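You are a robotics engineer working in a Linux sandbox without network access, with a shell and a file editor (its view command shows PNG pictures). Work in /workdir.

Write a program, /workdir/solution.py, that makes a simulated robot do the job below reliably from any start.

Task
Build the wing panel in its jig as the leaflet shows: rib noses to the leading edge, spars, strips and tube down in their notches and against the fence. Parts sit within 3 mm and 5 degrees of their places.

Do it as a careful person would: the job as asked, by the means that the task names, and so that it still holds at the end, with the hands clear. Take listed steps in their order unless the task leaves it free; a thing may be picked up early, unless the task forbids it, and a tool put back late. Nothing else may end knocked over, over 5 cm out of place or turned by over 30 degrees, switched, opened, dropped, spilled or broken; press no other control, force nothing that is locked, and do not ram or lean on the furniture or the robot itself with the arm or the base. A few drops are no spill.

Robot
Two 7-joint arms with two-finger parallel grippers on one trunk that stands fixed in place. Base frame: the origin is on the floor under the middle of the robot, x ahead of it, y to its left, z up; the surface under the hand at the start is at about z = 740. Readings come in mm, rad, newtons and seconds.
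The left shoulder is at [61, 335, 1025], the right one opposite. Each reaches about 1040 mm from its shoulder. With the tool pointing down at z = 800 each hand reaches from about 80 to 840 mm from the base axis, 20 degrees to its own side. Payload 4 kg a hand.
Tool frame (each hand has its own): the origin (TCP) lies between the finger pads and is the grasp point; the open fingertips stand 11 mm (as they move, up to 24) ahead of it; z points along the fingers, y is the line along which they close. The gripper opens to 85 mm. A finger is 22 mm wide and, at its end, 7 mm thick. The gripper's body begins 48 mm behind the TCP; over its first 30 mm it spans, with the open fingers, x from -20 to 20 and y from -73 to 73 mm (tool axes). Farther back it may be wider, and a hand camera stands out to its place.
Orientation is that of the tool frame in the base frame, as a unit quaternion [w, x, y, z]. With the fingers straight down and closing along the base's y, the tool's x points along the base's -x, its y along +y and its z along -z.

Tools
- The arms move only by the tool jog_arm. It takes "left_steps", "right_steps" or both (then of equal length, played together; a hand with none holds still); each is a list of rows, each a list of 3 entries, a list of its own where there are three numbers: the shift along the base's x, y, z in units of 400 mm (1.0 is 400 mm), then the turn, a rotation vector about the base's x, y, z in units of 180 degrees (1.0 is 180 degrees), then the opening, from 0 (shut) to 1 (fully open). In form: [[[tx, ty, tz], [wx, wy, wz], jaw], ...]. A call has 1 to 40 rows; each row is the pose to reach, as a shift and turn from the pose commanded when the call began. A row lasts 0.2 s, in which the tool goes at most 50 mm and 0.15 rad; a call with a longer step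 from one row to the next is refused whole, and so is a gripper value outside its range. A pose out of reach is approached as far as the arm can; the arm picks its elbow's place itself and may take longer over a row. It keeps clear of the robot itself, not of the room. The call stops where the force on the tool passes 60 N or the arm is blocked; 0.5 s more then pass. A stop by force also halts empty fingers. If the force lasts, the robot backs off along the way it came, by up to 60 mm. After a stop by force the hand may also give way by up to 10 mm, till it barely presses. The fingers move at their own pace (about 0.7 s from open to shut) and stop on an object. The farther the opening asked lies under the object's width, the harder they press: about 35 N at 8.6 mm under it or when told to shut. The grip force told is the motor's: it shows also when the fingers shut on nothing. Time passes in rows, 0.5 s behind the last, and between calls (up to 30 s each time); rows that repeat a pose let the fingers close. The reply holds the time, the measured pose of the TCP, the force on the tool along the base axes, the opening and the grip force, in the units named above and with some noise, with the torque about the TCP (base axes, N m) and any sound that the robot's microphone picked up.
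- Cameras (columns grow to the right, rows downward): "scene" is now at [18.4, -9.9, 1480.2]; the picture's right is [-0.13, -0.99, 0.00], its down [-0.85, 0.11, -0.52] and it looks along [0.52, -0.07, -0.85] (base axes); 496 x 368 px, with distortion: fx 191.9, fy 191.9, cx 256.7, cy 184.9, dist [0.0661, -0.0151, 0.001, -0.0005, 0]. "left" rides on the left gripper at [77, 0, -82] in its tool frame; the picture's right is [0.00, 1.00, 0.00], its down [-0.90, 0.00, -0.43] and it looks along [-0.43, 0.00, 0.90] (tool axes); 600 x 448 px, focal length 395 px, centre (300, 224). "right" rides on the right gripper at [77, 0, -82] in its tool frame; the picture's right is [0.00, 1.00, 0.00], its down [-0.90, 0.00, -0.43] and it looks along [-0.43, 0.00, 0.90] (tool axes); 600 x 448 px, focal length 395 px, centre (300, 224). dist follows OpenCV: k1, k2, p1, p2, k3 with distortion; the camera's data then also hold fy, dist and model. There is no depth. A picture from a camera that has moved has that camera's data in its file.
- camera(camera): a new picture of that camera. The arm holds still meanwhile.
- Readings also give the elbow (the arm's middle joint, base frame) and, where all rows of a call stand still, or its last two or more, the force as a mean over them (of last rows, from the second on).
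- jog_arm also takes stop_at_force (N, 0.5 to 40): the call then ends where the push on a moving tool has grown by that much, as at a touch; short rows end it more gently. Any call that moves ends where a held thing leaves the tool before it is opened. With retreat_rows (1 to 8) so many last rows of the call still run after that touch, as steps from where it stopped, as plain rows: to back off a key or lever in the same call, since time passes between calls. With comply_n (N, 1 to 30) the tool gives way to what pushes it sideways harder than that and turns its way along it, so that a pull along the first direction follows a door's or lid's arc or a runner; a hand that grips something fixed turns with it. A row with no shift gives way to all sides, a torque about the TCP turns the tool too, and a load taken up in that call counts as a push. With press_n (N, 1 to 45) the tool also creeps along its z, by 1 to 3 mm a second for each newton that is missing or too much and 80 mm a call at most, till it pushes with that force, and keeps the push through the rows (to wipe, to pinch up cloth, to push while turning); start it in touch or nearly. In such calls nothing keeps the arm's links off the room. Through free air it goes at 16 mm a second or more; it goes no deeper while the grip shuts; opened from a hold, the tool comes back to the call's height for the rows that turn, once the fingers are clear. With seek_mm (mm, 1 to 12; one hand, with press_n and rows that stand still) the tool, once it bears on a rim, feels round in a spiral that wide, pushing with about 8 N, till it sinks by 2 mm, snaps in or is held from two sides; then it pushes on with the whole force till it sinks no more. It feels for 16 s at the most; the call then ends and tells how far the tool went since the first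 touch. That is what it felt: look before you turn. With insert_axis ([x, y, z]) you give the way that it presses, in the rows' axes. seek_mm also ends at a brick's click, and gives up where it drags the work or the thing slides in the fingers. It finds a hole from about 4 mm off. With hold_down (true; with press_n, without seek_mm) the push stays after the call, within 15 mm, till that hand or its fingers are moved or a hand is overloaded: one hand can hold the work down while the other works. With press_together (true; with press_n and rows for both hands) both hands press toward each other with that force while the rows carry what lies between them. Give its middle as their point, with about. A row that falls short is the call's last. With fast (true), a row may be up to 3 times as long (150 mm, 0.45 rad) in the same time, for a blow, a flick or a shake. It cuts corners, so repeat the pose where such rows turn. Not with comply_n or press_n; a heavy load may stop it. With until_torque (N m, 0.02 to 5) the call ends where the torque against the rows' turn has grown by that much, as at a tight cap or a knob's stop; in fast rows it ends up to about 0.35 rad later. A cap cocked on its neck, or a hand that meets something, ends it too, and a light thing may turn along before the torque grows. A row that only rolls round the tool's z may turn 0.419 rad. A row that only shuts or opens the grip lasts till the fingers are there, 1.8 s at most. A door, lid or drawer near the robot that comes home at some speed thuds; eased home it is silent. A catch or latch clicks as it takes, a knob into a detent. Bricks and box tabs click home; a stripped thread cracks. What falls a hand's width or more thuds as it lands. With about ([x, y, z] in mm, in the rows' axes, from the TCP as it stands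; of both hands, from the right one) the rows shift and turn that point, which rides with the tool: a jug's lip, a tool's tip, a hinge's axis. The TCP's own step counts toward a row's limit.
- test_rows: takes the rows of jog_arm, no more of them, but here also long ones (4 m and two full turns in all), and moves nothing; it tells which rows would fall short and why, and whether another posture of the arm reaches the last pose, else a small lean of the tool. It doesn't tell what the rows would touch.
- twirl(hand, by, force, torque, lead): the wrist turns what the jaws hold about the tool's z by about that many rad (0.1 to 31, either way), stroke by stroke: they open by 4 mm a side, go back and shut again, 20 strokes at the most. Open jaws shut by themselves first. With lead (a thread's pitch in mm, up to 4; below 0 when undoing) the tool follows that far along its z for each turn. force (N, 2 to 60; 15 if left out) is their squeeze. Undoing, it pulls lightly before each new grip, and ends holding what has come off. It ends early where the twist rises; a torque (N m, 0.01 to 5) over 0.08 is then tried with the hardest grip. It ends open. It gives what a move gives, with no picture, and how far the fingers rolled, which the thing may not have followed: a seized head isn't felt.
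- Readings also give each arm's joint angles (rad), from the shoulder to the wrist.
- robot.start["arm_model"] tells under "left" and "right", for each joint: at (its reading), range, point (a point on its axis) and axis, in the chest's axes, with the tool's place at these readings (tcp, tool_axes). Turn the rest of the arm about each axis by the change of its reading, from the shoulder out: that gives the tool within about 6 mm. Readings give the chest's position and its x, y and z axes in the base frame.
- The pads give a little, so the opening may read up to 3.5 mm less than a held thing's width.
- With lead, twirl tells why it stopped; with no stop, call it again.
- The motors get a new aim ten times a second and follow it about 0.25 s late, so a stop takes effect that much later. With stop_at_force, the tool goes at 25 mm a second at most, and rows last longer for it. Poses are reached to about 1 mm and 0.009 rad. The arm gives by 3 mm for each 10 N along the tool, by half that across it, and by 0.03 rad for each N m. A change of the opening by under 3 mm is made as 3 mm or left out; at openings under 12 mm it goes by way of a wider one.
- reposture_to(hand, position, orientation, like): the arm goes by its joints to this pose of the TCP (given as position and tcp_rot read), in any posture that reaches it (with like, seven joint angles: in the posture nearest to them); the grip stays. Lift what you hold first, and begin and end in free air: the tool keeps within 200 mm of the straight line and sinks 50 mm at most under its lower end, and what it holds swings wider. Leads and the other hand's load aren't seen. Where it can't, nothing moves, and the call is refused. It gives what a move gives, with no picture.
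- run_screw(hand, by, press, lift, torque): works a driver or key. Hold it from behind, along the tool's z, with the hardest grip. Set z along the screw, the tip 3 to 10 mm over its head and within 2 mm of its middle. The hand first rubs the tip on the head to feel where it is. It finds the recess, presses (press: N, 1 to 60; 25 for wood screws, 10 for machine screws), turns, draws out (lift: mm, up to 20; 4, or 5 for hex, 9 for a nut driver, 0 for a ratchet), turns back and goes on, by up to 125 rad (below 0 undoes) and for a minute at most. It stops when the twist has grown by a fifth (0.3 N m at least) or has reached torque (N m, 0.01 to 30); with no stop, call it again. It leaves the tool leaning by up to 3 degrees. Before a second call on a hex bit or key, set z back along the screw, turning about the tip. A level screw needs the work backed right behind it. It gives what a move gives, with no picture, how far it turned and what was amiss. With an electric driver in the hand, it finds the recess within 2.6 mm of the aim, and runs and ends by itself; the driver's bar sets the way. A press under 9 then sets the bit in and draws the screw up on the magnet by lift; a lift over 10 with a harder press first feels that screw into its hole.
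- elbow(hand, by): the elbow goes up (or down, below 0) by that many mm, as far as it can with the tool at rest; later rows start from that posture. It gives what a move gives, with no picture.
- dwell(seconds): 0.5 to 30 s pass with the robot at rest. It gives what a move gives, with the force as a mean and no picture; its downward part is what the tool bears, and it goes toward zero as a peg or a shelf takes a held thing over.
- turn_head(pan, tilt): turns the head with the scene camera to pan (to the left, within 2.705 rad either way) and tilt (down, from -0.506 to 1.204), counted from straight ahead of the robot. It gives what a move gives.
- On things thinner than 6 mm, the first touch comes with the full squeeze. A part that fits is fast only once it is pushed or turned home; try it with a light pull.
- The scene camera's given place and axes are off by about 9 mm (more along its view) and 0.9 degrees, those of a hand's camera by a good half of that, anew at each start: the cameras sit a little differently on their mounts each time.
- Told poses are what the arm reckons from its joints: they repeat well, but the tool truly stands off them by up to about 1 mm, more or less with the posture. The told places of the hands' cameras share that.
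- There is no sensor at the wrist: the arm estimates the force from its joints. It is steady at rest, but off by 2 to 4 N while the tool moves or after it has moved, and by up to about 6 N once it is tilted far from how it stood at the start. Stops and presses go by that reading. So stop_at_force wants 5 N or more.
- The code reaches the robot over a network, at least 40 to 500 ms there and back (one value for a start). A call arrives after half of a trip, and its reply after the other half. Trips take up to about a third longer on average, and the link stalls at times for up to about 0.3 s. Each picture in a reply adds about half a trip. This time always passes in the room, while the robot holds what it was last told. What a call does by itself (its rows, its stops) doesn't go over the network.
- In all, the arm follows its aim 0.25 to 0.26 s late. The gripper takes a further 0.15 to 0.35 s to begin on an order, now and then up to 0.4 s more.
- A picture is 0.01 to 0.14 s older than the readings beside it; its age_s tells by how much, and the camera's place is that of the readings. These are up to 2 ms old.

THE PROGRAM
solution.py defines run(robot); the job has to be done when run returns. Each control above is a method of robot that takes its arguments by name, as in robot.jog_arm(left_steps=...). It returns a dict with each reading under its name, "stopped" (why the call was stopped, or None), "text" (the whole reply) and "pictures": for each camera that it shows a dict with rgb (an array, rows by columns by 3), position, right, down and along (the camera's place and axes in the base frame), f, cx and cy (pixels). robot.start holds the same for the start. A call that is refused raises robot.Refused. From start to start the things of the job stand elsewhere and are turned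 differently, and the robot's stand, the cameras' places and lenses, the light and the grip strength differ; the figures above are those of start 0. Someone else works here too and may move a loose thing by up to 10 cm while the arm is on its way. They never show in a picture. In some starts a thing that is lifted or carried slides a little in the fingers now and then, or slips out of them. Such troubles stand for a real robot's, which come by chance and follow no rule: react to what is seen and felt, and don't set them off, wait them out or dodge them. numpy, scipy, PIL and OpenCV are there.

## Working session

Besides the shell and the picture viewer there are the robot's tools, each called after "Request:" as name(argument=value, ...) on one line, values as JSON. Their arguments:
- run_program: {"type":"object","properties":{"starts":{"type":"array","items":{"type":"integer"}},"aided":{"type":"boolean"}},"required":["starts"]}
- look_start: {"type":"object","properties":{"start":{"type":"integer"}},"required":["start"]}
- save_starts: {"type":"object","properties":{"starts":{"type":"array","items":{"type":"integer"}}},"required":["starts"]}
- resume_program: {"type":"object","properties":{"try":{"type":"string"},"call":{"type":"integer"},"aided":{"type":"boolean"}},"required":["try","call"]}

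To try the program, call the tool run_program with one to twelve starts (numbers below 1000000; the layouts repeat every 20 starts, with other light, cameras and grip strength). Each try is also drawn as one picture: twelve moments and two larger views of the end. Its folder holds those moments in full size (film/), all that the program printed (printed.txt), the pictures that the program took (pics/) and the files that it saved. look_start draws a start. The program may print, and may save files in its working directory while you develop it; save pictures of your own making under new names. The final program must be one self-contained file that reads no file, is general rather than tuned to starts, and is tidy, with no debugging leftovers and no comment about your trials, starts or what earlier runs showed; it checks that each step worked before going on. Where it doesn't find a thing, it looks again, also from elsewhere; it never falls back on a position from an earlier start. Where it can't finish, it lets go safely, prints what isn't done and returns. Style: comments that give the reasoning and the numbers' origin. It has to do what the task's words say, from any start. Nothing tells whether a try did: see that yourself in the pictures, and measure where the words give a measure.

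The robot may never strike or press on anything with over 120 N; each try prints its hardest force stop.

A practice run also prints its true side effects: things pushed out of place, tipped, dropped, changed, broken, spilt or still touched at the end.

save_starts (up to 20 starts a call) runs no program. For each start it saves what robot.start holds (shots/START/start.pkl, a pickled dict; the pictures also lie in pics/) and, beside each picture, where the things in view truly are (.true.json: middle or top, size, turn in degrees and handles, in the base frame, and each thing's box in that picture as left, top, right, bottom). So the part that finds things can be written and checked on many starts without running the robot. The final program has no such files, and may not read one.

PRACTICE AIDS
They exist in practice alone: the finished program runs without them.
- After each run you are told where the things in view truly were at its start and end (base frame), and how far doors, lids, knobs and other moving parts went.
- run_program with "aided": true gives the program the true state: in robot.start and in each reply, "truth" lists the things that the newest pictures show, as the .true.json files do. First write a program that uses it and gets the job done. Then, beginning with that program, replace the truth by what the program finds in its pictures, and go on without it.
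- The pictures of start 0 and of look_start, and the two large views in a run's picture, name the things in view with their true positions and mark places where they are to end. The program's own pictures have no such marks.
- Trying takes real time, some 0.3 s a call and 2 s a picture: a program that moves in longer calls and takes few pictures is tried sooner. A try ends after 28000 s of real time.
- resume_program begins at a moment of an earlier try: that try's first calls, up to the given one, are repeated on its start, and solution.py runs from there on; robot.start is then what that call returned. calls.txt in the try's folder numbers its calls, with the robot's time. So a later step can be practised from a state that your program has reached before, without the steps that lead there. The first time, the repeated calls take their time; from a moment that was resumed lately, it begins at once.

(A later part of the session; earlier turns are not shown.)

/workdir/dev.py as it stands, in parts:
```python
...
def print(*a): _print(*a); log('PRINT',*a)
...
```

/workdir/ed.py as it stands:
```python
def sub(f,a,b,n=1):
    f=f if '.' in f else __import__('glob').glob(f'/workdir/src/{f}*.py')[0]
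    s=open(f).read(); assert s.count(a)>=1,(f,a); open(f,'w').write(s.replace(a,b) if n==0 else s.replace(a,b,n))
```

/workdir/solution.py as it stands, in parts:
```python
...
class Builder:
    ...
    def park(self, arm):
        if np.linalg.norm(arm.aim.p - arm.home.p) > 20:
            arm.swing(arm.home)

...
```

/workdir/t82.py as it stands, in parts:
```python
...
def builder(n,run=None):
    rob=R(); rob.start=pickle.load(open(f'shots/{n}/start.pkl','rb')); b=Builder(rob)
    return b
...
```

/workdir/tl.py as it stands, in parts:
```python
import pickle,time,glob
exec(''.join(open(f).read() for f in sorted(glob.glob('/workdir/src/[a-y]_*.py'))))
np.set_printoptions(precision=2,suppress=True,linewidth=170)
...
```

```bash
cd /workdir && sed -n 901,1400p solution.py
```

```text
    return max((climb(clues, solid, seed, random) for _, seed in seeds), key=lambda find: find[0])


# ---------------------------------------------------------------------------------------------
# The arms.
# ---------------------------------------------------------------------------------------------
CAMERA = Pose((77, 0, -82), turn("y", -25.5) @ turn("z", 90))     # in the tool's frame
# The first six joints (degrees) with the hand ahead of its shoulder and the elbow out.
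POSTURE = [-50, 45, -65, 90, 40, 80]
SWIVEL = 55.0       # how far the elbow is usually turned outward from straight up


class Arm:
    """One arm with its gripper and camera. It takes and gives poses in the jig's frame; each arm
    has its own idea of where that is, which cancels most of its errors."""

    def __init__(self, robot, side):
        self.robot, self.side = robot, side
        self.sign = 1 if side == "left" else -1
        self.reply = robot.start
        self.jig = Pose()
        self.commanded = self.pose      # in the base frame; a call's rows count from it
        self.jaw = 85.0
        self.mount, self.gains = np.zeros(6), np.full(3, 1 / 230)
        self.load = None
        # Where the camera has seen held parts (offset, skew), and how far each sighting counts.
        self.sightings, self.weights = [(0.0, 0.0)], [0.02]
        model = robot.start["arm_model"][side]
        chest = Pose(robot.start["chest position"], np.array(robot.start["chest axes"]).T)
        self.points, self.axes = chest(model["point"]), np.array(model["axis"]) @ chest.R.T
        self.zero, self.range = np.array(model["at"]), np.array(model["range"])
        self.tool = self.pose
        self.shoulder = self.points[1]

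    @property
    def pose(self):
        w, x, y, z = self.reply[self.side + "_tcp_rot"]
        return self.jig.inv @ Pose(self.reply[self.side + "_position"],
                                   Rotation.from_quat((x, y, z, w)).as_matrix())

    @property
    def aim(self):
        return self.jig.inv @ self.commanded

    @property
    def home(self):
        """The waiting place: high in front of its own shoulder, out of the other arm's way."""
        return self.jig.inv @ Pose((430, 450 * self.sign, 1010), hand_axes(180))

    @property
    def width(self):
        return self.reply[self.side + "_width"]

    def twist(self, pose):
        """About where the last joint stands (degrees), and the heading at which it is at zero:
        when the camera looks back at the shoulder, but for the 35 degrees that the elbow
        stands out to the side."""
        wrist = pose((0, 0, -WRIST)) - self.jig.inv(self.shoulder)
        middle = np.degrees(np.arctan2(wrist[1], wrist[0])) + 180 - 35 * self.sign
        return wrap(hand_angles(pose.R)[0] - middle), middle

    def angles(self, pose):
        """Yaw, lean and roll, the yaw unwound so that no turn passes the last joint's stop."""
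        return np.r_[sum(self.twist(pose)), hand_angles(pose.R)[1:]]

    def reaches(self, pose):
        """The wrist is neither too far, nor folded up, nor at the trunk, the last joint is off
        its stops, and the hand keeps away from where the other one waits."""
        tcp, wrist = self.jig(pose([(0, 0, 0), (0, 0, -WRIST)]))
        return (290 < np.linalg.norm(wrist - self.shoulder) < REACH and np.hypot(*wrist[:2]) > 240
                and abs(self.twist(pose)[0]) < 150
                and min(tcp[1] * self.sign, wrist[1] * self.sign) > -290)

    def links(self, joints):
        """For these joint angles, in the base frame: the tool's pose, and each joint's point and
        axis."""
        turns = Rotation.from_rotvec(self.axes * (joints - self.zero)[:, None]).as_matrix()
        moved, points, axes = Pose(), [], []
        for point, axis, R in zip(self.points, self.axes, turns):
            points.append(moved(point))
            axes.append(moved.R @ axis)
            moved = moved @ Pose(point - R @ point, R)
        return moved @ self.tool, np.array(points), np.array(axes)

    def posture(self, pose, swivel=SWIVEL):
        """Joint angles for the pose with the elbow out, or None if they would lie near a stop or
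        the hand would point along the forearm, where it cannot turn freely."""
        goal = self.jig @ pose
        reach = goal((0, 0, -WRIST)) - self.shoulder
        left = np.cross((0, 0, 1), reach)
        # Normal of the plane through shoulder, elbow and wrist.
        normal = Rotation.from_rotvec(-self.sign * swivel * reach / np.linalg.norm(reach),
                                      degrees=True).apply(left / np.linalg.norm(left))
        joints = np.radians(POSTURE + [-self.sign * self.twist(pose)[0]])
        for _ in range(40):
            tool, points, axes = self.links(joints)
            # An angle counts like the arc that it makes at 300 mm.
            miss = np.r_[goal.p - tool.p, 300 * Rotation.from_matrix(goal.R @ tool.R.T).as_rotvec(),
                         normal @ (self.shoulder - points[3])]
            if np.abs(miss).max() < 0.5:
                joints = np.radians(wrap(np.degrees(joints)))
                room = np.minimum(joints - self.range[:, 0], self.range[:, 1] - joints).min()
                return joints if room > 0.15 and joints[5] > 0.3 else None
            rates = np.c_[np.cross(axes, tool.p - points), 300 * axes,
                          np.cross(axes, points[3] - points) @ normal * (np.arange(7) < 3)]
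            step = np.linalg.solve(rates @ rates.T + 100 * np.eye(7), rates @ miss)
            joints = joints + step * min(1.0, 0.4 / np.abs(step).max())
        return None

    def works_at(self, pose):
        """Whether the arm moves freely at the pose and above it."""
        return all(self.reaches(at) and any(self.posture(at, swivel) is not None
                                            for swivel in (SWIVEL, 30, 80))
                   for at in (pose, pose.shifted((0, 0, 55))))

    def line(self, start, goal, pace):
        """The rows' poses from start to goal. A row may turn 0.15 rad (8.6 degrees) at the most;
        a large turn goes the way round that the last joint allows."""
        gap, a, b = start.gap(goal), self.angles(start), self.angles(goal)
        small = np.linalg.norm(gap[3:]) < 20
        turning = np.linalg.norm(gap[3:]) if small else np.abs(b - a).sum()
        count = int(np.ceil(max(1, np.linalg.norm(gap[:3]) / pace, turning / 8)))
        return [start.nudged(gap * t) if small else
                Pose(start.p + (goal.p - start.p) * t, hand_axes(*(a + (b - a) * t)))
                for t in np.arange(1, count + 1) / count]

    def mind_load(self):
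        if self.load and self.width < self.load.grip.width / 2:
            self.commanded = self.jig @ self.pose
            raise Trouble("it slipped out of the fingers")

    def go(self, *waypoints, jaw=None, pace=45.0, rest=0, stop=None):
        """Straight lines through the waypoints at pace mm a row, then rest rows standing still.
        With stop (N) it halts at a touch. Returns why the robot stopped early, or None."""
        self.jaw = self.jaw if jaw is None else jaw
        path, last = [], self.aim
        for goal in waypoints:
            path += [self.jig @ pose for pose in self.line(last, goal, pace)]
            last = goal
        path += [path[-1]] * rest
        extra = {} if stop is None else {"stop_at_force": stop}
        for first in range(0, len(path), 40):
            start, chunk = self.commanded, path[first:first + 40]
            rows = [[((pose.p - start.p) / 400).tolist(),
                     (Rotation.from_matrix(pose.R @ start.R.T).as_rotvec() / np.pi).tolist(),
                     self.jaw / 85.0] for pose in chunk]
            self.reply = self.robot.jog_arm(**{self.side + "_steps": rows}, **extra)
            self.commanded, reached = chunk[-1], self.jig @ self.pose
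            self.mind_load()
            miss = reached.gap(self.commanded)
            if self.reply["stopped"] and stop is not None and len(waypoints) == 1:
                # After a touch the commanded pose stays on the line, as far as the tool got.
                way = (path[-1].p - start.p) / max(np.linalg.norm(path[-1].p - start.p), 1e-6)
                self.commanded = Pose(start.p + way * ((reached.p - start.p) @ way), start.R)
            elif self.reply["stopped"] or max(np.linalg.norm(miss[:3]) / 8,
                                              np.linalg.norm(miss[3:]) / 2) > 1:
                self.commanded = reached
            else:
                continue
            return self.reply["stopped"] or "it fell short"
        return None

    def move(self, *waypoints, **how):
        """As go, through free air, where nothing should stop the arm."""
        stopped = self.go(*waypoints, **how)
        if stopped:
            raise Trouble(f"the {self.side} arm did not get there: {stopped}")

    def fly(self, goal, exact=True, **how):
        """To the goal by a way that stays above everything on the table."""
        if self.aim.p[2] < FLYING - 1:
            self.move(self.aim.shifted((0, 0, FLYING - self.aim.p[2])), pace=30)
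        stopped = self.go(goal.shifted((0, 0, max(0.0, FLYING - goal.p[2]))), goal, **how)
        if stopped and (exact or self.reply["stopped"]):
            raise Trouble(f"the {self.side} arm did not get there: {stopped}")

    def grip(self, opening):
        """Sets the fingers; a row that does nothing else lasts till they are there."""
        self.go(self.aim, jaw=opening, rest=2)

    def settle(self, goal, yaw_within=0.3, tries=6):
        """The arm leaves out steps under about 1 mm and 0.5 degrees, so it lands a little off, and
        differently each time that it comes from farther away. Come again till it is close."""
        self.move(goal, rest=1)
        for _ in range(tries):
            off = self.pose.p - goal.p
            spin = Rotation.from_matrix(self.pose.R @ goal.R.T).as_rotvec(degrees=True)
            if np.abs(off).max() < 0.65 and abs(spin[2]) < yaw_within and np.abs(spin).max() < 0.45:
                break
            # Half of the miss is taken for a lasting offset of the commanded pose.
            drift = Rotation.from_rotvec(spin / 2, degrees=True).as_matrix()
            self.commanded = self.jig @ Pose(self.aim.p + off / 2, drift @ self.aim.R)
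            self.move(Pose(goal.p + (0, 0, 4), turn("z", 1.3) @ goal.R), goal)

    def reposture(self, goal, swivel=SWIVEL, stages=1):
        """Goes to the goal by the joints, in so many stages. Returns whether the robot took them
        all on."""
        joints = self.posture(goal, swivel)
        if joints is None:
            return False
        postures = np.linspace(self.reply[self.side + "_joint angles"], joints, stages + 1)[1:]
        poses = [self.links(like)[0] for like in postures[:-1]] + [self.jig @ goal]
        if any(self.jig.inv(pose.p)[2] < FLYING for pose in poses[:-1]):
            return False
        for pose, like in zip(poses, postures):
            x, y, z, w = Rotation.from_matrix(pose.R).as_quat()
            try:
                self.reply = self.robot.reposture_to(hand=self.side, position=pose.p.tolist(),
                                                     orientation=[w, x, y, z], like=like.tolist())
            except self.robot.Refused:
                return False
            reached = self.jig @ self.pose
            there = not self.reply["stopped"] and np.linalg.norm(reached.p - pose.p) < 8
            self.commanded = pose if there else reached
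            self.mind_load()
        return True

    def swing(self, goal, swivel=SWIVEL):
        """To a pose high above the table by the joints. Along straight lines the elbow drifts to
        where it likes; this way the posture is always a good one."""
        # On the way the tool may sink 50 mm.
        if self.aim.p[2] < FLYING + 29:
            self.go(self.aim.shifted((0, 0, FLYING + 30 - self.aim.p[2])), pace=30)
        # A turn that is too wide for one swing goes by way of the waiting place, or bit by bit.
        if not (self.reposture(goal, swivel) or self.reposture(self.home)
                and any(self.reposture(goal, swivel, stages) for stages in (1, 5))):
            self.fly(goal, exact=False)

    def look(self):
        picture = self.robot.camera(camera=self.side)["pictures"][self.side]
        self.gains = white_balance(picture["rgb"], self.gains)
        return View(picture, self.jig, self.pose, self.width, self.mount, self.gains)

    def look_at(self, target, offset, yaw=180.0, show=None):
        """A picture of the target from about target + offset, the hand's heading about yaw, with
        the points show in it if that can be. Out of reach, the hand turns about the line of
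        sight and draws toward its waiting place."""
        distance = np.linalg.norm(offset)
        homeward = (self.home.p - target - offset) * (1, 1, 0)
        homeward *= distance / max(np.linalg.norm(homeward), 1.0)
        options = []
        for step in np.arange(0, 1, 0.08):
            way = -(offset + step * homeward)
            way /= np.linalg.norm(way)
            for spin in range(-90, 91, 15):
                x, y, z = turn("z", -yaw - spin) @ way
                # The middle of what the fingers leave free lies 14 degrees off the tool's axis.
                roll = np.arcsin(np.clip(y / 0.97, -1, 1))
                lean = np.arctan2(x, -z) - np.arctan2(0.243, 0.97 * np.cos(roll))
                axes = hand_axes(yaw + spin, np.degrees(lean), np.degrees(roll))
                pose = Pose(target - distance * way - axes @ CAMERA.p, axes)
                pose = pose.shifted(way * max(0.0, FLYING + 25 - pose.p[2]) / way[2])
                if axes[2, 2] < -0.7 and self.reaches(pose):
                    q = (pose @ CAMERA).inv([target] if show is None else show)
                    # The free part of the picture, in focal lengths from its middle.
                    outside = (np.abs(q[:, :2] / q[:, 2:] - (0, -0.17)) - (0.73, 0.37)).max()
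                    options.append((step + abs(spin) / 150 + 4 * max(outside, 0), pose))
        for _, pose in sorted(options, key=lambda option: option[0]):
            if self.posture(pose) is not None:
                self.swing(pose)
                # Pictures are a little older than the readings, so come to rest first.
                self.go(self.aim, jaw=85.0, rest=2)
                return self.look()
        raise Trouble(f"the {self.side} hand cannot get a view of that place")


# ---------------------------------------------------------------------------------------------
# The leaflet's steps.
# ---------------------------------------------------------------------------------------------
CARRY = 64.0        # a carried part's underside above the plan: 24 over the fence
HOVER = 50.0        # where it is measured: near the plan's lines, but clear of all if it has slid


class Stock:
    """Where a kind of part is laid out: the hand on that side, the middle and half size of the
    area, the height above the table, and the turns in which the parts usually lie."""

    def __init__(self, side, middle, half, rest, angles):
        self.side, self.half, self.angles = side, np.array(half, float), angles
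        self.middle = np.array([*middle, rest - BOARD])


RACK = Stock("right", (-20, -380), (200, 200), 15.3, np.arange(-45, 46, 2))
RAILS = Stock("left", (0, 330), (190, 170), 12.3, np.arange(60, 121, 1))
STOCKS = {"ply": RACK, "balsa": RACK, "spar": RAILS, "strip": RAILS, "leading": RAILS,
          "trailing": RAILS,
          "tube": Stock("left", (-190, 60), (140, 330), 0, np.arange(0, 180, 3)),
          "tip": Stock("right", (-190, -160), (140, 330), 0, np.arange(0, 360, 3))}


class Part:
    """A part and how to handle it. place is its pose in the jig. The fingers may take it at any
    of the spots along it, best first, their tips coming down to toe above its underside. In the
    jig the tips have to stay above floor; if need be the part slides the rest."""

    def __init__(self, name, kind, place, spots, toe, floor=2.0):
        self.name, self.kind, self.place = name, kind, place
        self.spots, self.toe, self.floor = spots, toe, floor
        self.solid, self.stock = SOLIDS[kind], STOCKS[kind]
        self.stick, self.rib = self.solid.long == 1, kind in ("ply", "balsa")
        self.carry = HOVER if self.rib else CARRY       # a rib does not pass over the fence
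        # The ways to lay it in one place, rolled and end for end, and those that look the same.
        spine, corners = self.solid.spine, self.solid.corners
        self.variants = [spine @ Pose(R=turn("zx", (about, roll))) @ spine.inv
                         for roll in (0, 90, 180, 270) for about in (0, 180)]
        self.symmetries = [variant for variant in self.variants
                           if cKDTree(corners).query(variant(corners))[0].max() < 0.1]
        self.keyed = len(self.symmetries) < len(self.variants)
        # From above it looks much the same end for end; the tip does if it is also upside down.
        self.twins = [self.variants[k] for k in (0, 5 if kind == "tip" else 1)[:1 + self.keyed]]
        # Spots that will do for lifting it or handing it over; the tip's ends taper too steeply.
        step = (0.2 if kind == "tip" else 0.3) * self.solid.box[1][self.solid.long]
        self.holds = step * np.array([0, 1, -1, 2, -2, 3, -3])

    def doubt(self, along=0.0, across=0.0, up=0.0, roll=0.0, pitch=0.0, yaw=0.0, side=0):
        """Freedoms for fit_solid, named as the part lies with that side up."""
        axes = np.abs(np.rint(self.solid.spine.R @ turn("x", side)))
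        return np.r_[axes @ (along, across, up), axes @ (roll, pitch, yaw)]

    def heading(self, pose):
        return (pose @ self.solid.spine).yaw

    def distance(self, a, b):
        """How far the corner that moves most lies apart in two poses."""
        corners = self.solid.corners
        return min(np.linalg.norm((a @ same)(corners) - b(corners), axis=1).max()
                   for same in self.symmetries)

    def in_stock(self, pose):
        """Whether it rests as it was laid out."""
        return any(at.R[2, 2] > 0.96 and abs(at.p[2] - self.stock.middle[2]) < 3
                   for at in (pose @ same for same in self.symmetries))


class Grip:
    """A way to hold a part: at a spot along it, from its top (side 0) or from so many degrees
    round it. With hand 180 the camera is on the other side; lean and roll tilt the hand."""

    def __init__(self, part, spot, side=0, hand=0, lean=0, roll=0):
        self.side = side
        self.final = side == 0 and spot in part.spots       # it can be put in with this grip
        self.flat = part.rib and side % 180 != 0            # a toppled rib, taken by its edges
        frame = Pose(spot * np.eye(3)[part.solid.long], part.solid.spine.R @ turn("x", side))
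        section = frame.inv(part.solid.points)
        section = section[np.abs(section[:, 0]) < 11]
        low, high = section.min(0), section.max(0)
        _, self.width, height = high - low
        # Slanted faces, as the tip has, need more room; a rib that has toppled in the rack has
        # little between its neighbours.
        room = 14 if part.kind == "tip" else 5.5 if self.flat else 9
        self.opening = self.width + room + 0.45 * abs(roll)
        toe = min(part.toe, max(height - 8, 1.2)) if side == 0 else max(height - 13, -3)
        # How much higher the fingers may stay if they meet something.
        self.spare = height - toe - min(5, height / 2)
        axes = turn("x", roll) @ hand_axes(hand, lean)
        # The pad's middle, 9 mm behind its tip, is at the spot and its lowest corner at toe.
        pad = np.array([0, (low[1] + high[1]) / 2,
                        low[2] + toe + 11 * abs(axes[2, 0]) - 9 * axes[2, 2]])
        self.point, self.up = frame(pad), frame.R @ turn("x", roll)[:, 2]
        self.tool = frame @ Pose(pad - (FINGERTIP - 9) * axes[:, 2], axes)
        # Where the fingertips are clear of any part, and well back from there.
        self.over = self.tool.shifted(32 * self.up)
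        self.away = self.over @ Pose((0, 0, -70))

    def clears(self, other):
        """Whether two hands can hold the part with these grips at once, and come and go."""
        pairs = [(self.tool, other.tool), (self.over, other.tool), (self.tool, other.over)]
        return not any(inside((b.inv @ a)(hand_points(self.opening)), hand_boxes(other.opening), 10)
                       for a, b in pairs)


def leaflet():
    """The parts in the leaflet's order."""
    y = FENCE_Y - 165.0             # the middle of a stick whose end is at the fence
    bays = [20, 60, -20, -60]       # midway between two ribs, and near a stick's middle
    crest = [13, 38, -12]           # where a rib is high and has no notch
    ends = [62, -35, -60]
    # The fence stands 5 mm from the first rib and the last rib 5 mm from the tip, too near for a
    # finger: it stays above them. The tip is held at its rear, where that rib is lowest. The
    # finger at the lower spar thickens upward and would meet the front comb.
    return ([Part("lower spar", "spar", level(27, y, BED), bays, 1.0, floor=14.5),
             Part("rib 1", "ply", level(0, STATIONS[0], BED), crest, 16.5, floor=FENCE_TOP + 1)]
            + [Part(f"rib {k + 1}", "ply" if k < 3 else "balsa", level(0, STATIONS[k], BED),
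                    crest + ends, 14.0, floor=20.5) for k in range(1, 9)]
            + [Part("leading edge", "leading", level(81.5, y, BED), bays, 0.0),
               Part("trailing edge", "trailing", level(-88, y, BED), bays, -4.0),
               Part("joiner tube", "tube", level(-1, y + 115, BED + 13), [-16, 24], 1.2),
               Part("wing tip", "tip", level(0, -181.5, BED), [-64], 3.5, floor=26.0),
               Part("top spar", "spar", level(27, y, BED + 19.7), bays, -3.0),
               Part("front strip", "strip", level(55, y, BED + 17.3), bays, -3.0),
               Part("rear strip", "strip", level(-38, y, BED + 13.3), bays, -3.0)])


# ---------------------------------------------------------------------------------------------
# The job.
# ---------------------------------------------------------------------------------------------
ATTEMPTS = 8
FIXTURES = [(Pose(), block(*box)) for box in JIG_BOXES[:3]]


class Load:
    """A part in a hand: the grip, its pose in the tool's frame, and the pose it was taken from."""

    def __init__(self, arm, part, grip, held, origin):
        self.arm, self.part, self.grip, self.held, self.origin = arm, part, grip, held, origin

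    @property
    def pose(self):
        return self.arm.pose @ self.held

    @property
    def ready(self):
        return self.grip.final and self.arm.side == self.part.stock.side

    def raise_to(self, height):
        """Straight up till its lowest corner is that high; slowly while it may be in a slot."""
        rise = height - (self.arm.aim @ self.held)(self.part.solid.corners)[:, 2].min()
        if rise > 1:
            self.arm.move(self.arm.aim.shifted((0, 0, min(rise, 15))), pace=5)
        if rise > 16:
            self.arm.move(self.arm.aim.shifted((0, 0, rise - 15)))

    def steady(self, clarity):
        """The pads hold each part on the same line, but the camera sees that line up to 2 mm and
        0.3 degrees off. One sighting may err as much; the mean of the clear ones does not."""
        at, arm = self.held @ Pose(self.grip.point), self.arm
        x, y, z = at.R[:, self.part.solid.long] * np.sign(at.R[0, self.part.solid.long])
        arm.sightings.append((at.p[1], y))
        arm.weights.append(clarity ** 4 * (abs(y) < np.radians(0.8)))
        offset, skew = np.average(arm.sightings, 0, arm.weights)
        swerve = Rotation.align_vectors([(x, skew, z)], [(x, y, z)])[0].as_matrix()
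        self.held = Pose((at.p[0], offset, at.p[2]), swerve @ at.R) @ Pose(-self.grip.point)

    def release(self):
        up, self.arm.load = self.pose.R @ self.grip.up, None
        self.arm.grip(self.grip.width + 5)
        self.arm.move(self.arm.aim.shifted(16 * up), pace=4)


class Builder:
    def __init__(self, robot):
        self.robot = robot
        self.arms = {side: Arm(robot, side) for side in ("left", "right")}
        self.parts, self.placed = leaflet(), []
        # Each arm's errors change a little with its posture: the jig as last seen from close by.
        self.local = {side: Pose() for side in self.arms}
        self.skews = []     # side views so far: the camera's told pose, and how far that was off
        self.before = {}    # each arm's survey of the table as it was at the start
        self.tried = []     # for the present step: which hand has missed which point,
        self.failed = []    # the finds that could not be picked up,
        self.shoved = False     # and whether one has been pushed to where there is more room

    def other(self, arm):
        return self.arms["left" if arm.side == "right" else "right"]

    def park(self, arm):
        if np.linalg.norm(arm.aim.p - arm.home.p) > 20:
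            arm.swing(arm.home)

    # -- Getting ready --------------------------------------------------------------------------

    def find_jig(self):
        """The jig's rough pose in the base frame, from the head's camera."""
        for pan in (None, 0.0, 0.4, -0.4):
            if pan is not None:
                self.robot.turn_head(pan=pan, tilt=0.95)
            picture = self.robot.camera(camera="scene")["pictures"]["scene"]
            jig, score = spot_jig(View(picture), (550, 0, TABLE_GUESS + BOARD), (350, 550))
            if score > 0.6:
                return jig
        raise Trouble("the jig is not to be seen")

    def calibrate(self, arm):
        """Finds the camera's true mount and the jig's true pose, from all round."""
        # Heading, and how far the camera stands along it and above the plan.
        stands = (180, 50, 255), (-90, -125, 190), (180, -105, 195), (90, 80, 235)
        views = []
        for attempt in range(3):
            for yaw, ahead, up in stands:
                yaw *= arm.sign
                target = np.array([-10.0, (60 - 50 * attempt) * arm.sign, 0])
                views.append(arm.look_at(target, turn("z", yaw) @ (ahead, 0, up), yaw))
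            try:
                arm.mount, jig, misfit = calibrate(views)
            except Trouble:
                continue
            if misfit < 1.5:
                arm.jig = arm.jig @ jig
                return
        raise Trouble(f"the {arm.side} camera's pictures of the jig do not agree")

    def survey(self, arm):
        """Three pictures of the arm's half of the table, always from the same places."""
        return [arm.look_at(np.array([-50.0, 150 * arm.sign, 0]), np.array([x, y * arm.sign, z]))
                for x, y, z in ((-250, 0, 420), (-30, 170, 450), (-50, -130, 440))]

    def prepare(self):
        for arm in self.arms.values():
            arm.swing(arm.home)
        jig = self.find_jig()
```

```bash
cd /workdir && sed -n 1401,1700p solution.py
```

```text
        for arm in self.arms.values():
            arm.jig = jig
            self.calibrate(arm)
            self.before[arm.side] = self.survey(arm)
            self.park(arm)

    # -- Finding a part -------------------------------------------------------------------------

    def look_across(self, arm, part, pose, offset):
        """A picture with the part lying from left to right in it, from the offset (ahead, to the
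        left and up, as the camera faces)."""
        yaw = min((part.heading(pose) + way for way in (90, -90)),
                  key=lambda yaw: abs(arm.twist(Pose(pose.p, hand_axes(yaw)))[0]))
        return arm.look_at(pose(part.solid.spine.p), turn("z", yaw) @ offset, yaw,
                           pose(part.solid.corners))

    def examine(self, arm, part, rough):
        """The exact pose, from a close look, and how clearly it shows (0 to 2)."""
        view = self.look_across(arm, part, rough, (-110, 0, 235))
        fits = []
        for twin in part.twins:
            # A rib that was jolted stays leaning in its slot.
            for lean in (0, -12, 12) if part.rib else (0,):
                pose = rough @ twin @ Pose(R=turn("x", lean))
                doubt = part.doubt(along=0 if part.stick else 16, across=7, yaw=3.5)
                pose, clear = fit_solid([view], part.solid, pose, doubt)
                if part.stick:
                    pose, clear = fit_solid([view], part.solid, find_ends(view, part.solid, pose),
                                            part.doubt(along=3, across=2, yaw=0.5))
                # Without its ends, the tube could be a stretch of any stick.
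                endless = part.kind == "tube" and clear[1] < 0.5
                fits.append((pose, clear.sum() - 0.15 * (pose.R[2, 2] < 0.99) - endless))
        pose, score = max(fits, key=lambda fit: fit[1])
        suits = colour_share(view, part.kind, pose) > 0.2 and not wrong_wood(view, part.kind, pose)
        return pose, score * suits

    def locate(self, arm, part):
        """Yields (certainty, pose) for parts of that kind in the stock. It looks from one place
        after another, at last for parts in any turn. A true part shows at 1 or more and other
        things at 0.8 at the most; poor light lowers both."""
        stock = part.stock
        count = sum(other.kind == part.kind and other not in self.placed for other in self.parts)
        self.park(self.other(arm))
        for n, shift in enumerate([(0, 0), (0, 130), (0, -130), (-110, 0), (110, 0)]):
            view = arm.look_at(stock.middle + (*shift, 0), np.array([-90.0, 0, 480]))
            angles = stock.angles if n < 3 else np.arange(0, 180 * (1 + (part.kind == "tip")), 1.5)
            # The dark gaps in the rack may outscore the plywood ribs, so there are spare finds.
            found = spot(view, part.kind, stock.middle, stock.half, angles, 6)
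            # Of those that show well, the one nearest to the jig need not pass over the others.
            well = sum(score > 0.75 * found[0][0] for score, _ in found[:count])
            found[:well] = sorted(found[:well], key=lambda find: abs(find[1].p[1]))
            for score, rough in found:
                if score > 0.2:
                    pose, score = self.examine(arm, part, rough)
                    if score > 0.7:
                        yield score + 0.08, pose

    def look_round(self, arm, part, pose):
        """Pictures of the part from four sides, by the other hand if it lies well on that side."""
        if arm.jig(pose.p)[1] * arm.sign < -100:
            arm = self.other(arm)
        self.park(self.other(arm))
        distance = 290 if part.stick else 240
        return [self.look_across(arm, part, pose, distance * np.array(way)) for way in
                ((-0.5, 0, 0.87), (-0.1, 0.4, 0.91), (0.35, 0, 0.94), (-0.1, -0.4, 0.91))]

    def inspect(self, arm, part, rough, known, points):
        """Looks closely at what may be a fallen part. Yields (certainty, pose) if it is one."""
        solid, views = part.solid, self.look_round(arm, part, rough)
        score, pose = refine_stray([Clues(view, part.kind, known) for view in views], solid, rough)
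        if score < 0.33 or not distinct([(score, pose)], solid, points):
            return
        starts = [pose]
        if not part.rib:
            # Its outline says little about its roll, but it nearly always lies on a face. For a
            # part as broad as the tip, a wrong roll is also a centimetre in place.
            spine = pose @ solid.spine
            yaw, pitch, _ = Rotation.from_matrix(spine.R).as_euler("ZYX", degrees=True)
            flat = Pose(spine.p, turn("ZY", (yaw, pitch))) @ solid.spine.inv
            starts += [flat @ variant for variant in part.variants[:8 if part.keyed else 1]]
        doubt = part.doubt(*((16, 8, 12) if part.kind == "tip" else (4, 3, 4)), 8, 1, 1)
        fits = [fit_solid(views, solid, start, doubt, solid.spine.p, known) for start in starts]
        # An edge of the rack or the board looks like a part's side, but has no ends or notches.
        pose, clear = max(fits, key=lambda fit: fit[1].prod() - 0.03 * (fit is fits[0]))
        yield 2 * np.sqrt(clear.prod()), pose

    def hunt(self, arm, part, near):
        """Yields (certainty, pose) for parts of that kind that may lie anyhow: it looks for what is
        new on the arm's half of the table. The part was last at the pose near."""
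        known = self.obstacles()
        points = np.concatenate([at(thing.points) for at, thing in known])
        self.park(self.other(arm))
        survey = [Clues(view, part.kind, known, before)
                  for view, before in zip(self.survey(arm), self.before[arm.side])]
        # What has fallen lies near where it fell.
        found = sorted(((score - 0.0005 * np.linalg.norm(pose.p - near.p), pose)
                        for score, pose in find_strays(survey, part.solid, points) if score > 0.25),
                       key=lambda find: -find[0])
        for _, pose in found[:3]:
            with suppress(Trouble):
                yield from self.inspect(arm, part, pose, known, points)

    def find(self, part, near):
        """The part's pose: the first find whose certainty is over 1, or else the best. near is
        where it was last, if it has been touched or has fallen. A find that could not be picked up
        before comes after the others."""
        arm = self.arms[part.stock.side]
        searches = [self.locate(arm, part), self.hunt(arm, part, near or part.place),
                    self.hunt(self.other(arm), part, near or part.place)]
        if near and not part.in_stock(near):
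            searches.insert(1, searches.pop(0))
        finds = []
        for certainty, pose in chain(*searches):
            certainty *= 0.7 ** sum(part.solid.meets(pose, old) for old in self.failed)
            if certainty > 1:
                return pose
            finds.append((certainty, pose))
        if not finds:
            raise Trouble("it is not to be found")
        return max(finds, key=lambda find: find[0])[1]

    # -- Taking it ------------------------------------------------------------------------------

    def free(self, tool, opening):
        """Whether the hand at this pose is clear of the table, the jig and what is built."""
        points, (low, high) = tool(hand_points(opening)), BOARD_BOX
        if points[:, 2].min() < -BOARD or inside(points, JIG_BOXES + [((*low, -20), (*high, 0))]):
            return False
        return not any(inside(tool.inv(done.place(done.solid.points)), hand_boxes(opening))
                       for done in self.placed)

    def fits_place(self, part, grip):
        """Whether the part's own arm can put it in with this grip."""
        arm = self.arms[part.stock.side]
        return grip.final and arm.works_at(part.place @ grip.tool)

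    def choose_grip(self, part, pose):
        """The arm, the part's pose (one that is alike from several sides may count any way round)
        and the grip: as upright as reach and neighbours allow, and where it has not failed."""
        options = []
        for turned in (pose @ same for same in part.symmetries):
            for side in (0, 90, -90, 180):
                _, across, up = ((turned @ part.solid.spine).R @ turn("x", side))[2]
                if up < 0.55:
                    continue
                # The hand follows a roll by up to 25 degrees; the pads square up the rest.
                roll = np.degrees(np.arctan2(across, up))
                roll = -(roll - np.clip(roll, -25, 25))
                for n, spot_ in enumerate([*part.spots, *part.holds] if side == 0 else part.holds):
                    grip = Grip(part, spot_, side)
                    # Where it is narrow, there is the most room beside it.
                    cost = 12 * n + 2 * abs(roll) + 8 * grip.width + 100 * (not grip.final)
                    cost += 60 * sum(np.linalg.norm(turned(grip.point) - old) < 12
                                     for _, old in self.tried)
                    # A leaning finger stands on its corner, and its pad misses a flat rib's edge.
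                    options += [(cost + abs(lean) * (15 if grip.flat else 1) + hand / 9, turned,
                                 (spot_, side, hand, lean, roll))
                                for hand in (0, 180) for lean in range(-44, 45, 2)]
        own = self.arms[part.stock.side]
        # The other hand has to pass it on, but a part on its side has to be passed on anyway.
        options = [(cost + (0 if arm is own else 150 if how[1] == 0 else -30)
                    + 15 * sum(arm is old for old, _ in self.tried), arm, turned, how)
                   for cost, turned, how in options for arm in self.arms.values()]
        for _, arm, turned, how in sorted(options, key=lambda option: option[0]):
            grip = Grip(part, *how)
            shallow = turned @ grip.tool.shifted(grip.spare * grip.up)
            if (arm.works_at(turned @ grip.tool)
                    and (arm is not own or not grip.final or self.fits_place(part, grip))
                    and self.free(shallow, grip.opening - 4)):
                return arm, turned, grip
        raise Trouble("the fingers cannot get at it")

    def last_look(self, arm, part, pose, grip):
        """From over the grip, where the part really is, and how clearly it shows there."""
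        arm.settle(pose @ grip.over)
        view = arm.look()
        doubt = part.doubt(along=0 if part.stick else 3, across=5, yaw=1.5, side=grip.side)
        fits = [fit_solid([view], part.solid, pose, doubt, grip.point)]
        # The leading edge's round side shows best from straight above.
        if part.kind == "leading" and grip.side == 0:
            fits.append(fit_solid([view], part.solid, fits[0][0] @ part.variants[1], doubt))
            if fits[1][1][0] > max(fits[0][1][0] + 0.1, 0.5):
                del fits[0]
        return fits[0][0], fits[0][1][0]

    def clasp(self, arm, part, pose, grip):
        """Goes from over the grip onto the part and shuts the fingers on it. Returns the load, or
        None if something is in the way or a flat rib has escaped them."""
        arm.settle(pose @ grip.over, 0.5)
        goal = pose @ grip.tool
        up = pose.R @ grip.up
        if arm.go(goal, pace=5, stop=8):
            if (arm.pose.p - goal.p) @ up > grip.spare:
                return arm.move(pose @ grip.over, pace=5)
            # The pads catch an edge of 3 mm only while the fingers bear on what it lies on.
            if grip.flat:
                arm.go(arm.aim.shifted(-2 * up))
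        arm.grip(0)
        if part.rib and not grip.flat and arm.width > 5:
            # Two ribs: this one is out of its slot and leans on the other. It stands the taller.
            arm.grip(grip.opening)
            arm.move(goal.shifted(0.85 * grip.spare * up))
            arm.grip(0)
        # The opening reads true to 0.3 mm. A stick is wider across its corners; a tapering part's
        # width depends on just where it is held.
        under = 1.5 if part.stick else min(2.5, grip.width / 2)
        over = 0.9 if part.stick else 1.6 if part.rib else 2.4
        if not -under < arm.width - grip.width < over:
            if not grip.flat:
                raise Trouble(f"the fingers shut to {arm.width:.1f} mm, not {grip.width:.1f}")
            arm.grip(grip.opening)
            return arm.move(pose @ grip.over, pace=5)
        # The pads have centred the part and turned it parallel to themselves.
        held = arm.pose.inv @ pose @ Pose(grip.point)
        across = held.R @ part.solid.spine.R @ turn("x", grip.side)[:, 1]
        square_up = Rotation.align_vectors([(0, np.sign(across[1]), 0)], [across])[0].as_matrix()
        held = Pose(held.p * (1, 0, 1), square_up @ held.R) @ Pose(-grip.point)
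        arm.load = Load(arm, part, grip, held, pose)
        return arm.load

    def shove(self, arm, pose, grip):
        """Pushes a flat rib lengthwise, so that its tail stands out beyond the ribs beside it. The
        shut fingers come down 4 mm ahead of its nose, which overhangs the comb by 23 mm. They keep
        18 mm from its straight edge, the side on which a neighbour crowds the tail."""
        self.shoved = True
        ahead = pose @ Pose(((90, 0, 18) - grip.point) * (1, 0, 1))
        arm.fly(ahead @ grip.over, jaw=0)
        arm.go(ahead @ grip.tool, pace=5, stop=8)
        if (arm.pose.p - (ahead @ grip.tool).p)[2] < grip.spare:
            arm.go(arm.aim.shifted(-27 * pose.R[:, 0]), pace=3, stop=8)

    def pick(self, part, pose):
        for _ in range(7):
            arm, pose, grip = self.choose_grip(part, pose)
            self.park(self.other(arm))
            if arm.side != part.stock.side:
                arm.swing((pose @ grip.over).shifted((0, 0, FLYING)))
            arm.fly(pose @ grip.over, jaw=grip.opening)
            # Someone may have moved it meanwhile.
            seen, clear = self.last_look(arm, part, pose, grip)
            if clear < 0.35:
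                raise Trouble("it no longer lies where it was")
            pose, turned = seen, seen.R[:, 0] @ pose.R[:, 0] < 0
            if not turned:
                self.tried.append((arm, pose(grip.point)))
                if self.clasp(arm, part, pose, grip):
                    self.tried.pop()
                    return arm.load
                if grip.flat and not self.shoved:
                    self.shove(arm, pose, grip)
                    raise Trouble("it lay too near another rib")
        raise Trouble("the fingers meet something on the way to it")

    def meeting(self, load, grip):
        """A pose of the part above the jig at which both hands have their grips, and the swivel
        of each elbow for it; None if there is none."""
        tools = {load.arm.side: load.held.inv, self.other(load.arm).side: grip.tool}
        left, right = (tools[side]((0, 0, -WRIST)) for side in ("left", "right"))
        middle = (load.grip.point + grip.point) / 2
        # Each wrist goes to its own side, and both above the part.
        axes = Rotation.align_vectors([left - right, (left + right) / 2 - middle + grip.up],
                                      [(0, 1, 0), (0, 0, 1)], [np.inf, 1])[0].as_matrix()
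        where = load.arm.jig.inv((470, 0, load.arm.jig.p[2] + 200))
        for yaw, pitch in sorted(((yaw, pitch) for yaw in range(-40, 41, 20)
                                  for pitch in range(-180, 180, 15)), key=np.linalg.norm):
            pose = Pose(where, turn("yz", (pitch, yaw))) @ Pose(middle, axes).inv
            swivels = {side: next((swivel for swivel in (SWIVEL, 30, 5, 80) if all(
                self.arms[side].posture(pose @ tool @ Pose((0, 0, -back)), swivel) is not None
                for back in (0, 100))), None) for side, tool in tools.items()}
            if None not in swivels.values() and pose(load.part.solid.corners)[:, 2].min() > 90:
                return pose, swivels
        return None

    def plan_hand_over(self, load):
        """The other hand's grip and their meeting. The part's own hand takes it as it goes in; the
        other hand takes it so that the own hand can do that next."""
        part = load.part
        finals = [Grip(part, spot_, 0, hand, lean) for spot_ in part.spots for hand in (0, 180)
                  for lean in sorted(range(-44, 45, 4), key=abs)]
        finals = [grip for grip in finals if self.fits_place(part, grip)]
        giving_back = load.arm.side != part.stock.side
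        between = (Grip(part, spot_, 0, hand, lean) for lean in (60, -60, 30, -30)
                   for spot_ in part.holds for hand in (0, 180))
        for grip in finals if giving_back else between:
            if grip.clears(load.grip) and (giving_back or any(f.clears(grip) for f in finals)):
                meeting = self.meeting(load, grip)
                if meeting:
                    return grip, *meeting
        raise Trouble("the hands cannot pass it between them")

    def hand_over(self, load):
        """Passes the part to the other hand, to right it after a fall."""
        giver, taker, part = load.arm, self.other(load.arm), load.part
        if load.grip.flat:
            # The rib tapers, so it may have swung round as the fingers shut.
            seen, clear = fit_solid([giver.look()], part.solid, load.pose,
                                    part.doubt(3, 2, yaw=12, side=90), load.grip.point)
            if clear[0] > 0.4:
                load.held = giver.pose.inv @ seen
        grip, pose, swivels = self.plan_hand_over(load)
```

```bash
cd /workdir && sed -n 1701,1990p solution.py
```

```text
        load.raise_to(FLYING + 30)
        giver.swing(pose @ load.held.inv @ Pose((0, 0, -80)), swivels[giver.side])
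        taker.grip(grip.opening + 6)
        taker.swing(pose @ grip.away, swivels[taker.side])
        giver.move(pose @ load.held.inv, pace=20)
        try:
            taker.move(load.pose @ grip.over, pace=10, stop=8)
            seen, clear = self.last_look(taker, part, load.pose, grip)
            plain = clear > 0.4 and part.distance(seen, load.pose) < 10
            taken = self.clasp(taker, part, seen if plain else load.pose, grip)
            if taken is None:
                raise Trouble("the hands are in each other's way")
        except Trouble:
            taker.grip(grip.opening)
            taker.go(pose @ grip.over, pose @ grip.away, pace=10)
            self.park(taker)
            raise
        taken.origin = load.origin
        load.release()
        giver.move(taken.pose @ load.grip.over, taken.pose @ load.grip.away, pace=15)
        self.park(giver)
        if taken.ready:
            taker.swing(level(-40, part.place.p[1], FLYING + 30) @ taken.held.inv)
        return taken

    def put_back(self, load):
        """Sets the part down where it came from. If this hand cannot, it lays it on the table
        before the board, with the fingers about upright."""
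        arm, solid, pose = load.arm, load.part.solid, load.origin
        self.park(self.other(arm))
        if (pose @ load.held.inv).R[2, 2] > -0.7 or not arm.reaches(pose @ load.held.inv):
            yaw, lean, roll = hand_angles(arm.aim.R)
            pose = Pose(R=hand_axes(yaw, *np.clip((lean, roll), -15, 15))) @ load.held
            (x, y, _), lowest = pose(solid.spine.p), pose(solid.corners)[:, 2].min()
            pose = pose.shifted((-180 - x, 100 * arm.sign - y, -BOARD - lowest))
        goal = pose @ load.held.inv
        load.raise_to(CARRY)
        # From a hand-over, a straight way might lead the wrist into its stops.
        if arm.aim.R[2, 2] > -0.6:
            arm.swing(goal.shifted((0, 0, 2 * FLYING)))
        arm.move(goal.shifted((0, 0, CARRY + BOARD)), pace=30)
        arm.settle(goal.shifted((0, 0, 30)))
        arm.go(goal.shifted((0, 0, -1)), pace=3, stop=8)

    def let_go(self):
        """Frees the hands after some trouble. Returns where a part left them, if one did."""
        left_at = None
        for arm in self.arms.values():
            if arm.load:
                with suppress(Trouble):
                    arm.mind_load()
                    self.put_back(arm.load)
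                left_at, arm.load = arm.load.pose, None
            if arm.jaw == 0:
                arm.grip(arm.width + 5)
            if arm.aim.p[2] < FLYING:
                arm.go(arm.aim.shifted((0, 0, FLYING - arm.aim.p[2])), pace=10)
        return left_at

    # -- Putting it in --------------------------------------------------------------------------

    def obstacles(self):
        return FIXTURES + [(part.place, part.solid) for part in self.placed]

    def fingers(self, arm):
        return [(arm.pose, block(*box)) for box in finger_boxes(arm.width)]

    def side_view(self, arm, part, pose):
        """A picture of the part at that pose over the jig, from aslant on the arm's side."""
        # A hand that points far along its forearm cannot turn freely, so aim short of the part.
        short, offset, yaw = (((-70, -40), (-160, -110, 270), 0) if part.stick else
                              ((0, 100 * arm.sign), (-40, 100 * arm.sign, 230), 180))
        view = arm.look_at(pose((*short, 8)), np.array(offset, float), yaw,
                           pose(part.solid.corners))
        # In such postures the camera points up to half a degree off. The printed lines tell how,
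        # until the ribs and edges hide them; by then each kind of view has been taken.
        told = view.camera
        earlier = [(np.linalg.norm(told.gap(old) * np.repeat((1, 5), 3)), skew)
                   for old_arm, old, skew in self.skews if old_arm is arm]
        view.camera = told.nudged(min(earlier, key=lambda e: e[0], default=(0, np.zeros(6)))[1])
        if len(self.placed) < 10:
            covers = [(at, solid.box) for at, solid in self.obstacles() + [(pose, part.solid)]]
            jig, share = fit_jig(view, Pose(), covers, (7, 4, 2), (3.0, 0.5))
            if share > 0.7:
                view.camera = jig.inv @ view.camera
                self.skews.append((arm, told, told.gap(view.camera)))
        return view

    def feel_fence(self, load):
        """Touches the fence with the stick's end, behind the ribs, to learn where that end is."""
        arm, part = load.arm, load.part

        def at(y, z):
            return self.local[arm.side] @ level(-90, part.place.p[1] + y, z) @ load.held.inv

        arm.move(Pose((at(-9, CARRY).p[0], *arm.aim.p[1:]), arm.aim.R), at(-9, CARRY), pace=30)
        arm.settle(at(-9, HOVER))
        arm.move(at(-9, 28), pace=5, stop=8)
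        # The force that the arm reckons may jump by as much as a touch when it sets off, so it
        # pushes again until it gets no farther.
        errors = [np.inf]
        while len(errors) < 3 or errors[-2] - errors[-1] > 1:
            if not arm.go(at(11, 28), pace=0.6, stop=5):
                raise Trouble("its end did not meet the fence")
            errors.append(-(part.place.inv @ self.local[arm.side].inv @ load.pose).p[1])
        error = (errors[-2] + errors[-1]) / 2
        load.held = load.held @ Pose((0, error, 0))
        arm.move(at(-3, 28), at(-3, HOVER), pace=12)
        # A finger has 7.5 mm to spare on either side between two ribs.
        if abs(error) > 6:
            raise Trouble("it is held too near a rib's station")

    def measure(self, load):
        """With the part hovering over its place, finds how it sits in the fingers and where the
        jig is. The hand's own camera looks along the part and cannot tell whether it has slid
        down or tipped, so the other hand looks from the side."""
        arm, part = load.arm, load.part
        local = self.local[arm.side]
        # It must not be seen against its own colour: the bare table beyond the jig for pale wood,
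        # the shade behind the leading edge for a strip, or its printed line for a plywood rib.
        hover = level(min(part.place.p[0], -38 if part.kind == "strip" else 27),
                      part.place.p[1] - 20 * (part.kind == "ply"), HOVER)
        arm.settle(local @ hover @ load.held.inv, 0.15)
        side = self.side_view(self.other(arm), part, hover)
        own = arm.look()
        covers = [(at, solid.box) for at, solid in self.obstacles() + [(load.pose, part.solid)]]
        jig, share = fit_jig(own, local, covers)
        # The arm is not off by more than 1 mm and 0.3 degrees; then too few lines were in view.
        if share > 0.75 and np.all(np.abs(Pose().gap(jig)) < np.repeat((1.0, 0.3), 3)):
            under = hover.p * (1, 1, 0)
            x, y, z = jig(under)
            # Along a stick, the fence has been felt already.
            y = local(under)[1] if part.stick else y
            local = self.local[arm.side] = level(x, y, z, jig.yaw) @ Pose(-under)
        side.camera = local @ side.camera
        point, others = load.grip.point, self.obstacles() + self.fingers(arm)
        doubt = part.doubt(along=0 if part.stick else 4, up=9, pitch=5)
        pose, clear = fit_solid([side], part.solid, load.pose, doubt, point, others)
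        if wrong_wood(side, part.kind, pose):
            self.failed.append(load.origin)
            raise Trouble("the rib that it holds is of the other wood")
        pose = pose if clear[0] > 0.35 else load.pose
        doubt = part.doubt(along=0 if part.stick else 3, across=2.5, yaw=1)
        pose, clear = fit_solid([own], part.solid, pose, doubt, point)
        if part.kind == "tip":
            # It tapers, so it swings in the pads, and from the side that looks like a droop.
            doubt = part.doubt(along=2, across=1, up=3, pitch=2, yaw=1)
            pose, _ = fit_solid([side, own], part.solid, pose, doubt, point, others)
        load.held = arm.pose.inv @ pose
        if part.kind != "tip":
            load.steady(clear[0])

    def lower(self, load):
        """Lowers the part into its place. Returns how far above its goal it stopped."""
        arm, part = load.arm, load.part
        local = self.local[arm.side]
        x, y, seat = part.place.p

        def at(z, aside=0.0):
            # A stick passes the fence's top 2 mm off and closes up to it on the way down. The
            # fence was felt about half a millimetre early, as the hand gives way after a touch.
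            back = 2.2 * (z - seat) / (44 - seat) - 0.4 if part.stick else 0.0
            return local @ level(x + aside, y - back, z) @ load.held.inv

        tips = load.held.inv([(-11, 0, FINGERTIP), (11, 0, FINGERTIP)])[:, 2].min()
        goal = max(seat, part.floor - tips)
        aside = detour = 0.0
        if part.kind in ("leading", "trailing"):
            # An edge that grazed a rib's end would tip the rib out. So it comes down outboard, onto
            # the horns of its saddles, and closes in from there.
            aside, detour = 3.0 * np.sign(x), seat + 1
        elif part.rib and any(done.kind == "leading" for done in self.placed):
            # A rib that goes back in between the edges first passes the top of the taller one.
            aside, detour = -1.5, seat + 11.5
        arm.settle(at(44, aside), 0.25 if part.rib else 0.12)
        if aside:
            touched = arm.go(at(detour, aside), pace=2.5, stop=6)
            height = (local.inv @ load.pose).p[2]
            if height > seat + 13:
                return height - goal
            arm.move(at(height + (1.5 if touched else 0), 0.2))
        # Go on till it is felt to sit, even if that is deeper than the pictures said.
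        arm.go(at(max(seat - 10, part.floor - tips)), pace=2.5, stop=8)
        return (local.inv @ load.pose).p[2] - goal

    def insert(self, load):
        part = load.part
        for _ in range(3):
            if part.stick:
                self.feel_fence(load)
            else:
                load.arm.move(level(*part.place.p[:2], part.carry) @ load.held.inv, pace=30)
            self.measure(load)
            # A part that misses its slots stands on their rims, 7 mm or more too high. The tip is
            # let go when it is only 3 mm down its pegs.
            if self.lower(load) < (2.2 if part.kind == "tip" else 4):
                return load.release()
            load.raise_to(part.carry)
        raise Trouble("it does not go into its place")

    def seated(self, part):
        """Whether a look from the side shows the part down in its place."""
        arm = self.arms["right"]
        self.park(self.other(arm))
        view = self.side_view(arm, part, part.place)
        # Edges of the jig run near by, so a pose farther off has to show clearly better.
        close, wide = (fit_solid([view], part.solid, part.place, part.doubt(3, up=up, pitch=pitch),
                                 others=self.obstacles()) for up, pitch in ((2.5, 0.5), (9, 3)))
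        pose, clear = wide if wide[1][0] > close[1][0] + 0.1 else close
        # A rib shows by its notches. This view sets sticks up to 2 mm short of the fence.
        return (clear[int(part.rib)] > 0.4 and abs(pose.p[2] - part.place.p[2]) < 2.3
                and part.distance(pose, part.place) < 3.5)

    def misplacement(self, part):
        """How far from its place the part lies, by a look from all round; infinite if it does not
        show there. One view alone takes a millimetre sideways for two in height."""
        with suppress(Trouble):
            views = self.look_round(self.arms[part.stock.side], part, part.place)
            pose, clear = fit_solid(views, part.solid, part.place, part.doubt(3, 2, 3, 4, 0.5, 0.3),
                                    part.solid.spine.p, self.obstacles())
            if clear[0] > 0.42 and clear[1] > 0.33:
                return part.distance(pose, part.place)
        return np.inf

    # -- The whole job --------------------------------------------------------------------------

    def install(self, part, near=None):
        self.tried, self.failed, self.shoved = [], [], False
        leeway = 2.3
        for _ in range(ATTEMPTS):
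            try:
                # The look from the side may have been a poor one, or it has fallen into its place.
                over_place = near and np.linalg.norm((near.p - part.place.p)[:2]) < 30
                if over_place and self.misplacement(part) < leeway:
                    return
                near = self.find(part, near)
                off = part.distance(near, part.place)
                if off < leeway:
                    return
                # These looks are up to 1.5 mm off, so a part that stays near the limit will do.
                leeway += 0.4 * (off < 4)
                self.failed.append(near)
                load = self.pick(part, near)
                self.failed.pop()
                load.raise_to(part.carry)
                while not load.ready:
                    load = self.hand_over(load)
                self.insert(load)
                if self.seated(part):
                    return
                near = part.place
            except (Trouble, self.robot.Refused) as trouble:
                print(f"{part.name}: {trouble}")
                near = self.let_go() or near
        raise Trouble(f"the {part.name} could not be put in")

    def check_ribs(self):
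        """The ribs weigh next to nothing, so the edges may have unseated one. It can be put back as
        long as nothing lies on it."""
        for rib in [part for part in self.placed if part.rib]:
            self.placed.remove(rib)
            if not self.seated(rib):
                self.install(rib, rib.place)
            self.placed.append(rib)

    def build(self):
        self.prepare()
        for part in self.parts:
            self.install(part)
            self.placed.append(part)
            if part.kind == "trailing":
                self.check_ribs()


def run(robot):
    builder = Builder(robot)
    try:
        builder.build()
    except (Trouble, robot.Refused) as trouble:
        missing = [part.name for part in builder.parts if part not in builder.placed]
        print(f"Stopped: {trouble}. Not done: {', '.join(missing)}.")
    for arm in builder.arms.values():
        with suppress(Trouble):
            builder.park(arm)
```

```bash
cd /workdir && python - <<'E'
import glob,re
fs=sorted(glob.glob('src/[a-y]_*.py'))
for f in fs:
    s=open(f).read()
    print(f, repr(s[:20]), repr(s[-20:]))
E
```

```text
src/a_head.py '"""Builds the wing p' 'aw, -pitch, roll])\n\n'
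src/b_view.py '\n# -----------------' 'an(fit.fun ** 2)))\n\n'
src/c_solid.py '\n\n# ----------------' 'gmax() - reach, 0))\n'
src/d_find.py '\n\n# ----------------' '-1\n    return found\n'
src/d_stray.py '\n\n# ----------------' 'mbda find: find[0])\n'
src/e_arm.py '\n\n# ----------------' 'iew of that place")\n'
src/f_parts.py '\n\n# ----------------' '3.3), bays, -3.0)])\n'
src/g_build.py '\n\n# ----------------' '  builder.park(arm)\n'
```

```bash
cd /workdir && python - <<'E'
s=open('src/b_view.py').read().rstrip('\n')+'\n'
open('src/b_view.py','w').write(s)
from ed import sub
sub('g_','''        with suppress(Trouble):
            builder.park(arm)''','''        with suppress(Trouble, robot.Refused):
            builder.park(arm)''')
E
./mk.sh /dev/null; python -c "import solution; print('ok')"; grep -c '' solution.py; rm -rf src_v6; cp -r src src_v6; md5sum solution.py
```

```text
ok
1983
b01b7476def78c236cce08a27f32d260  solution.py
```

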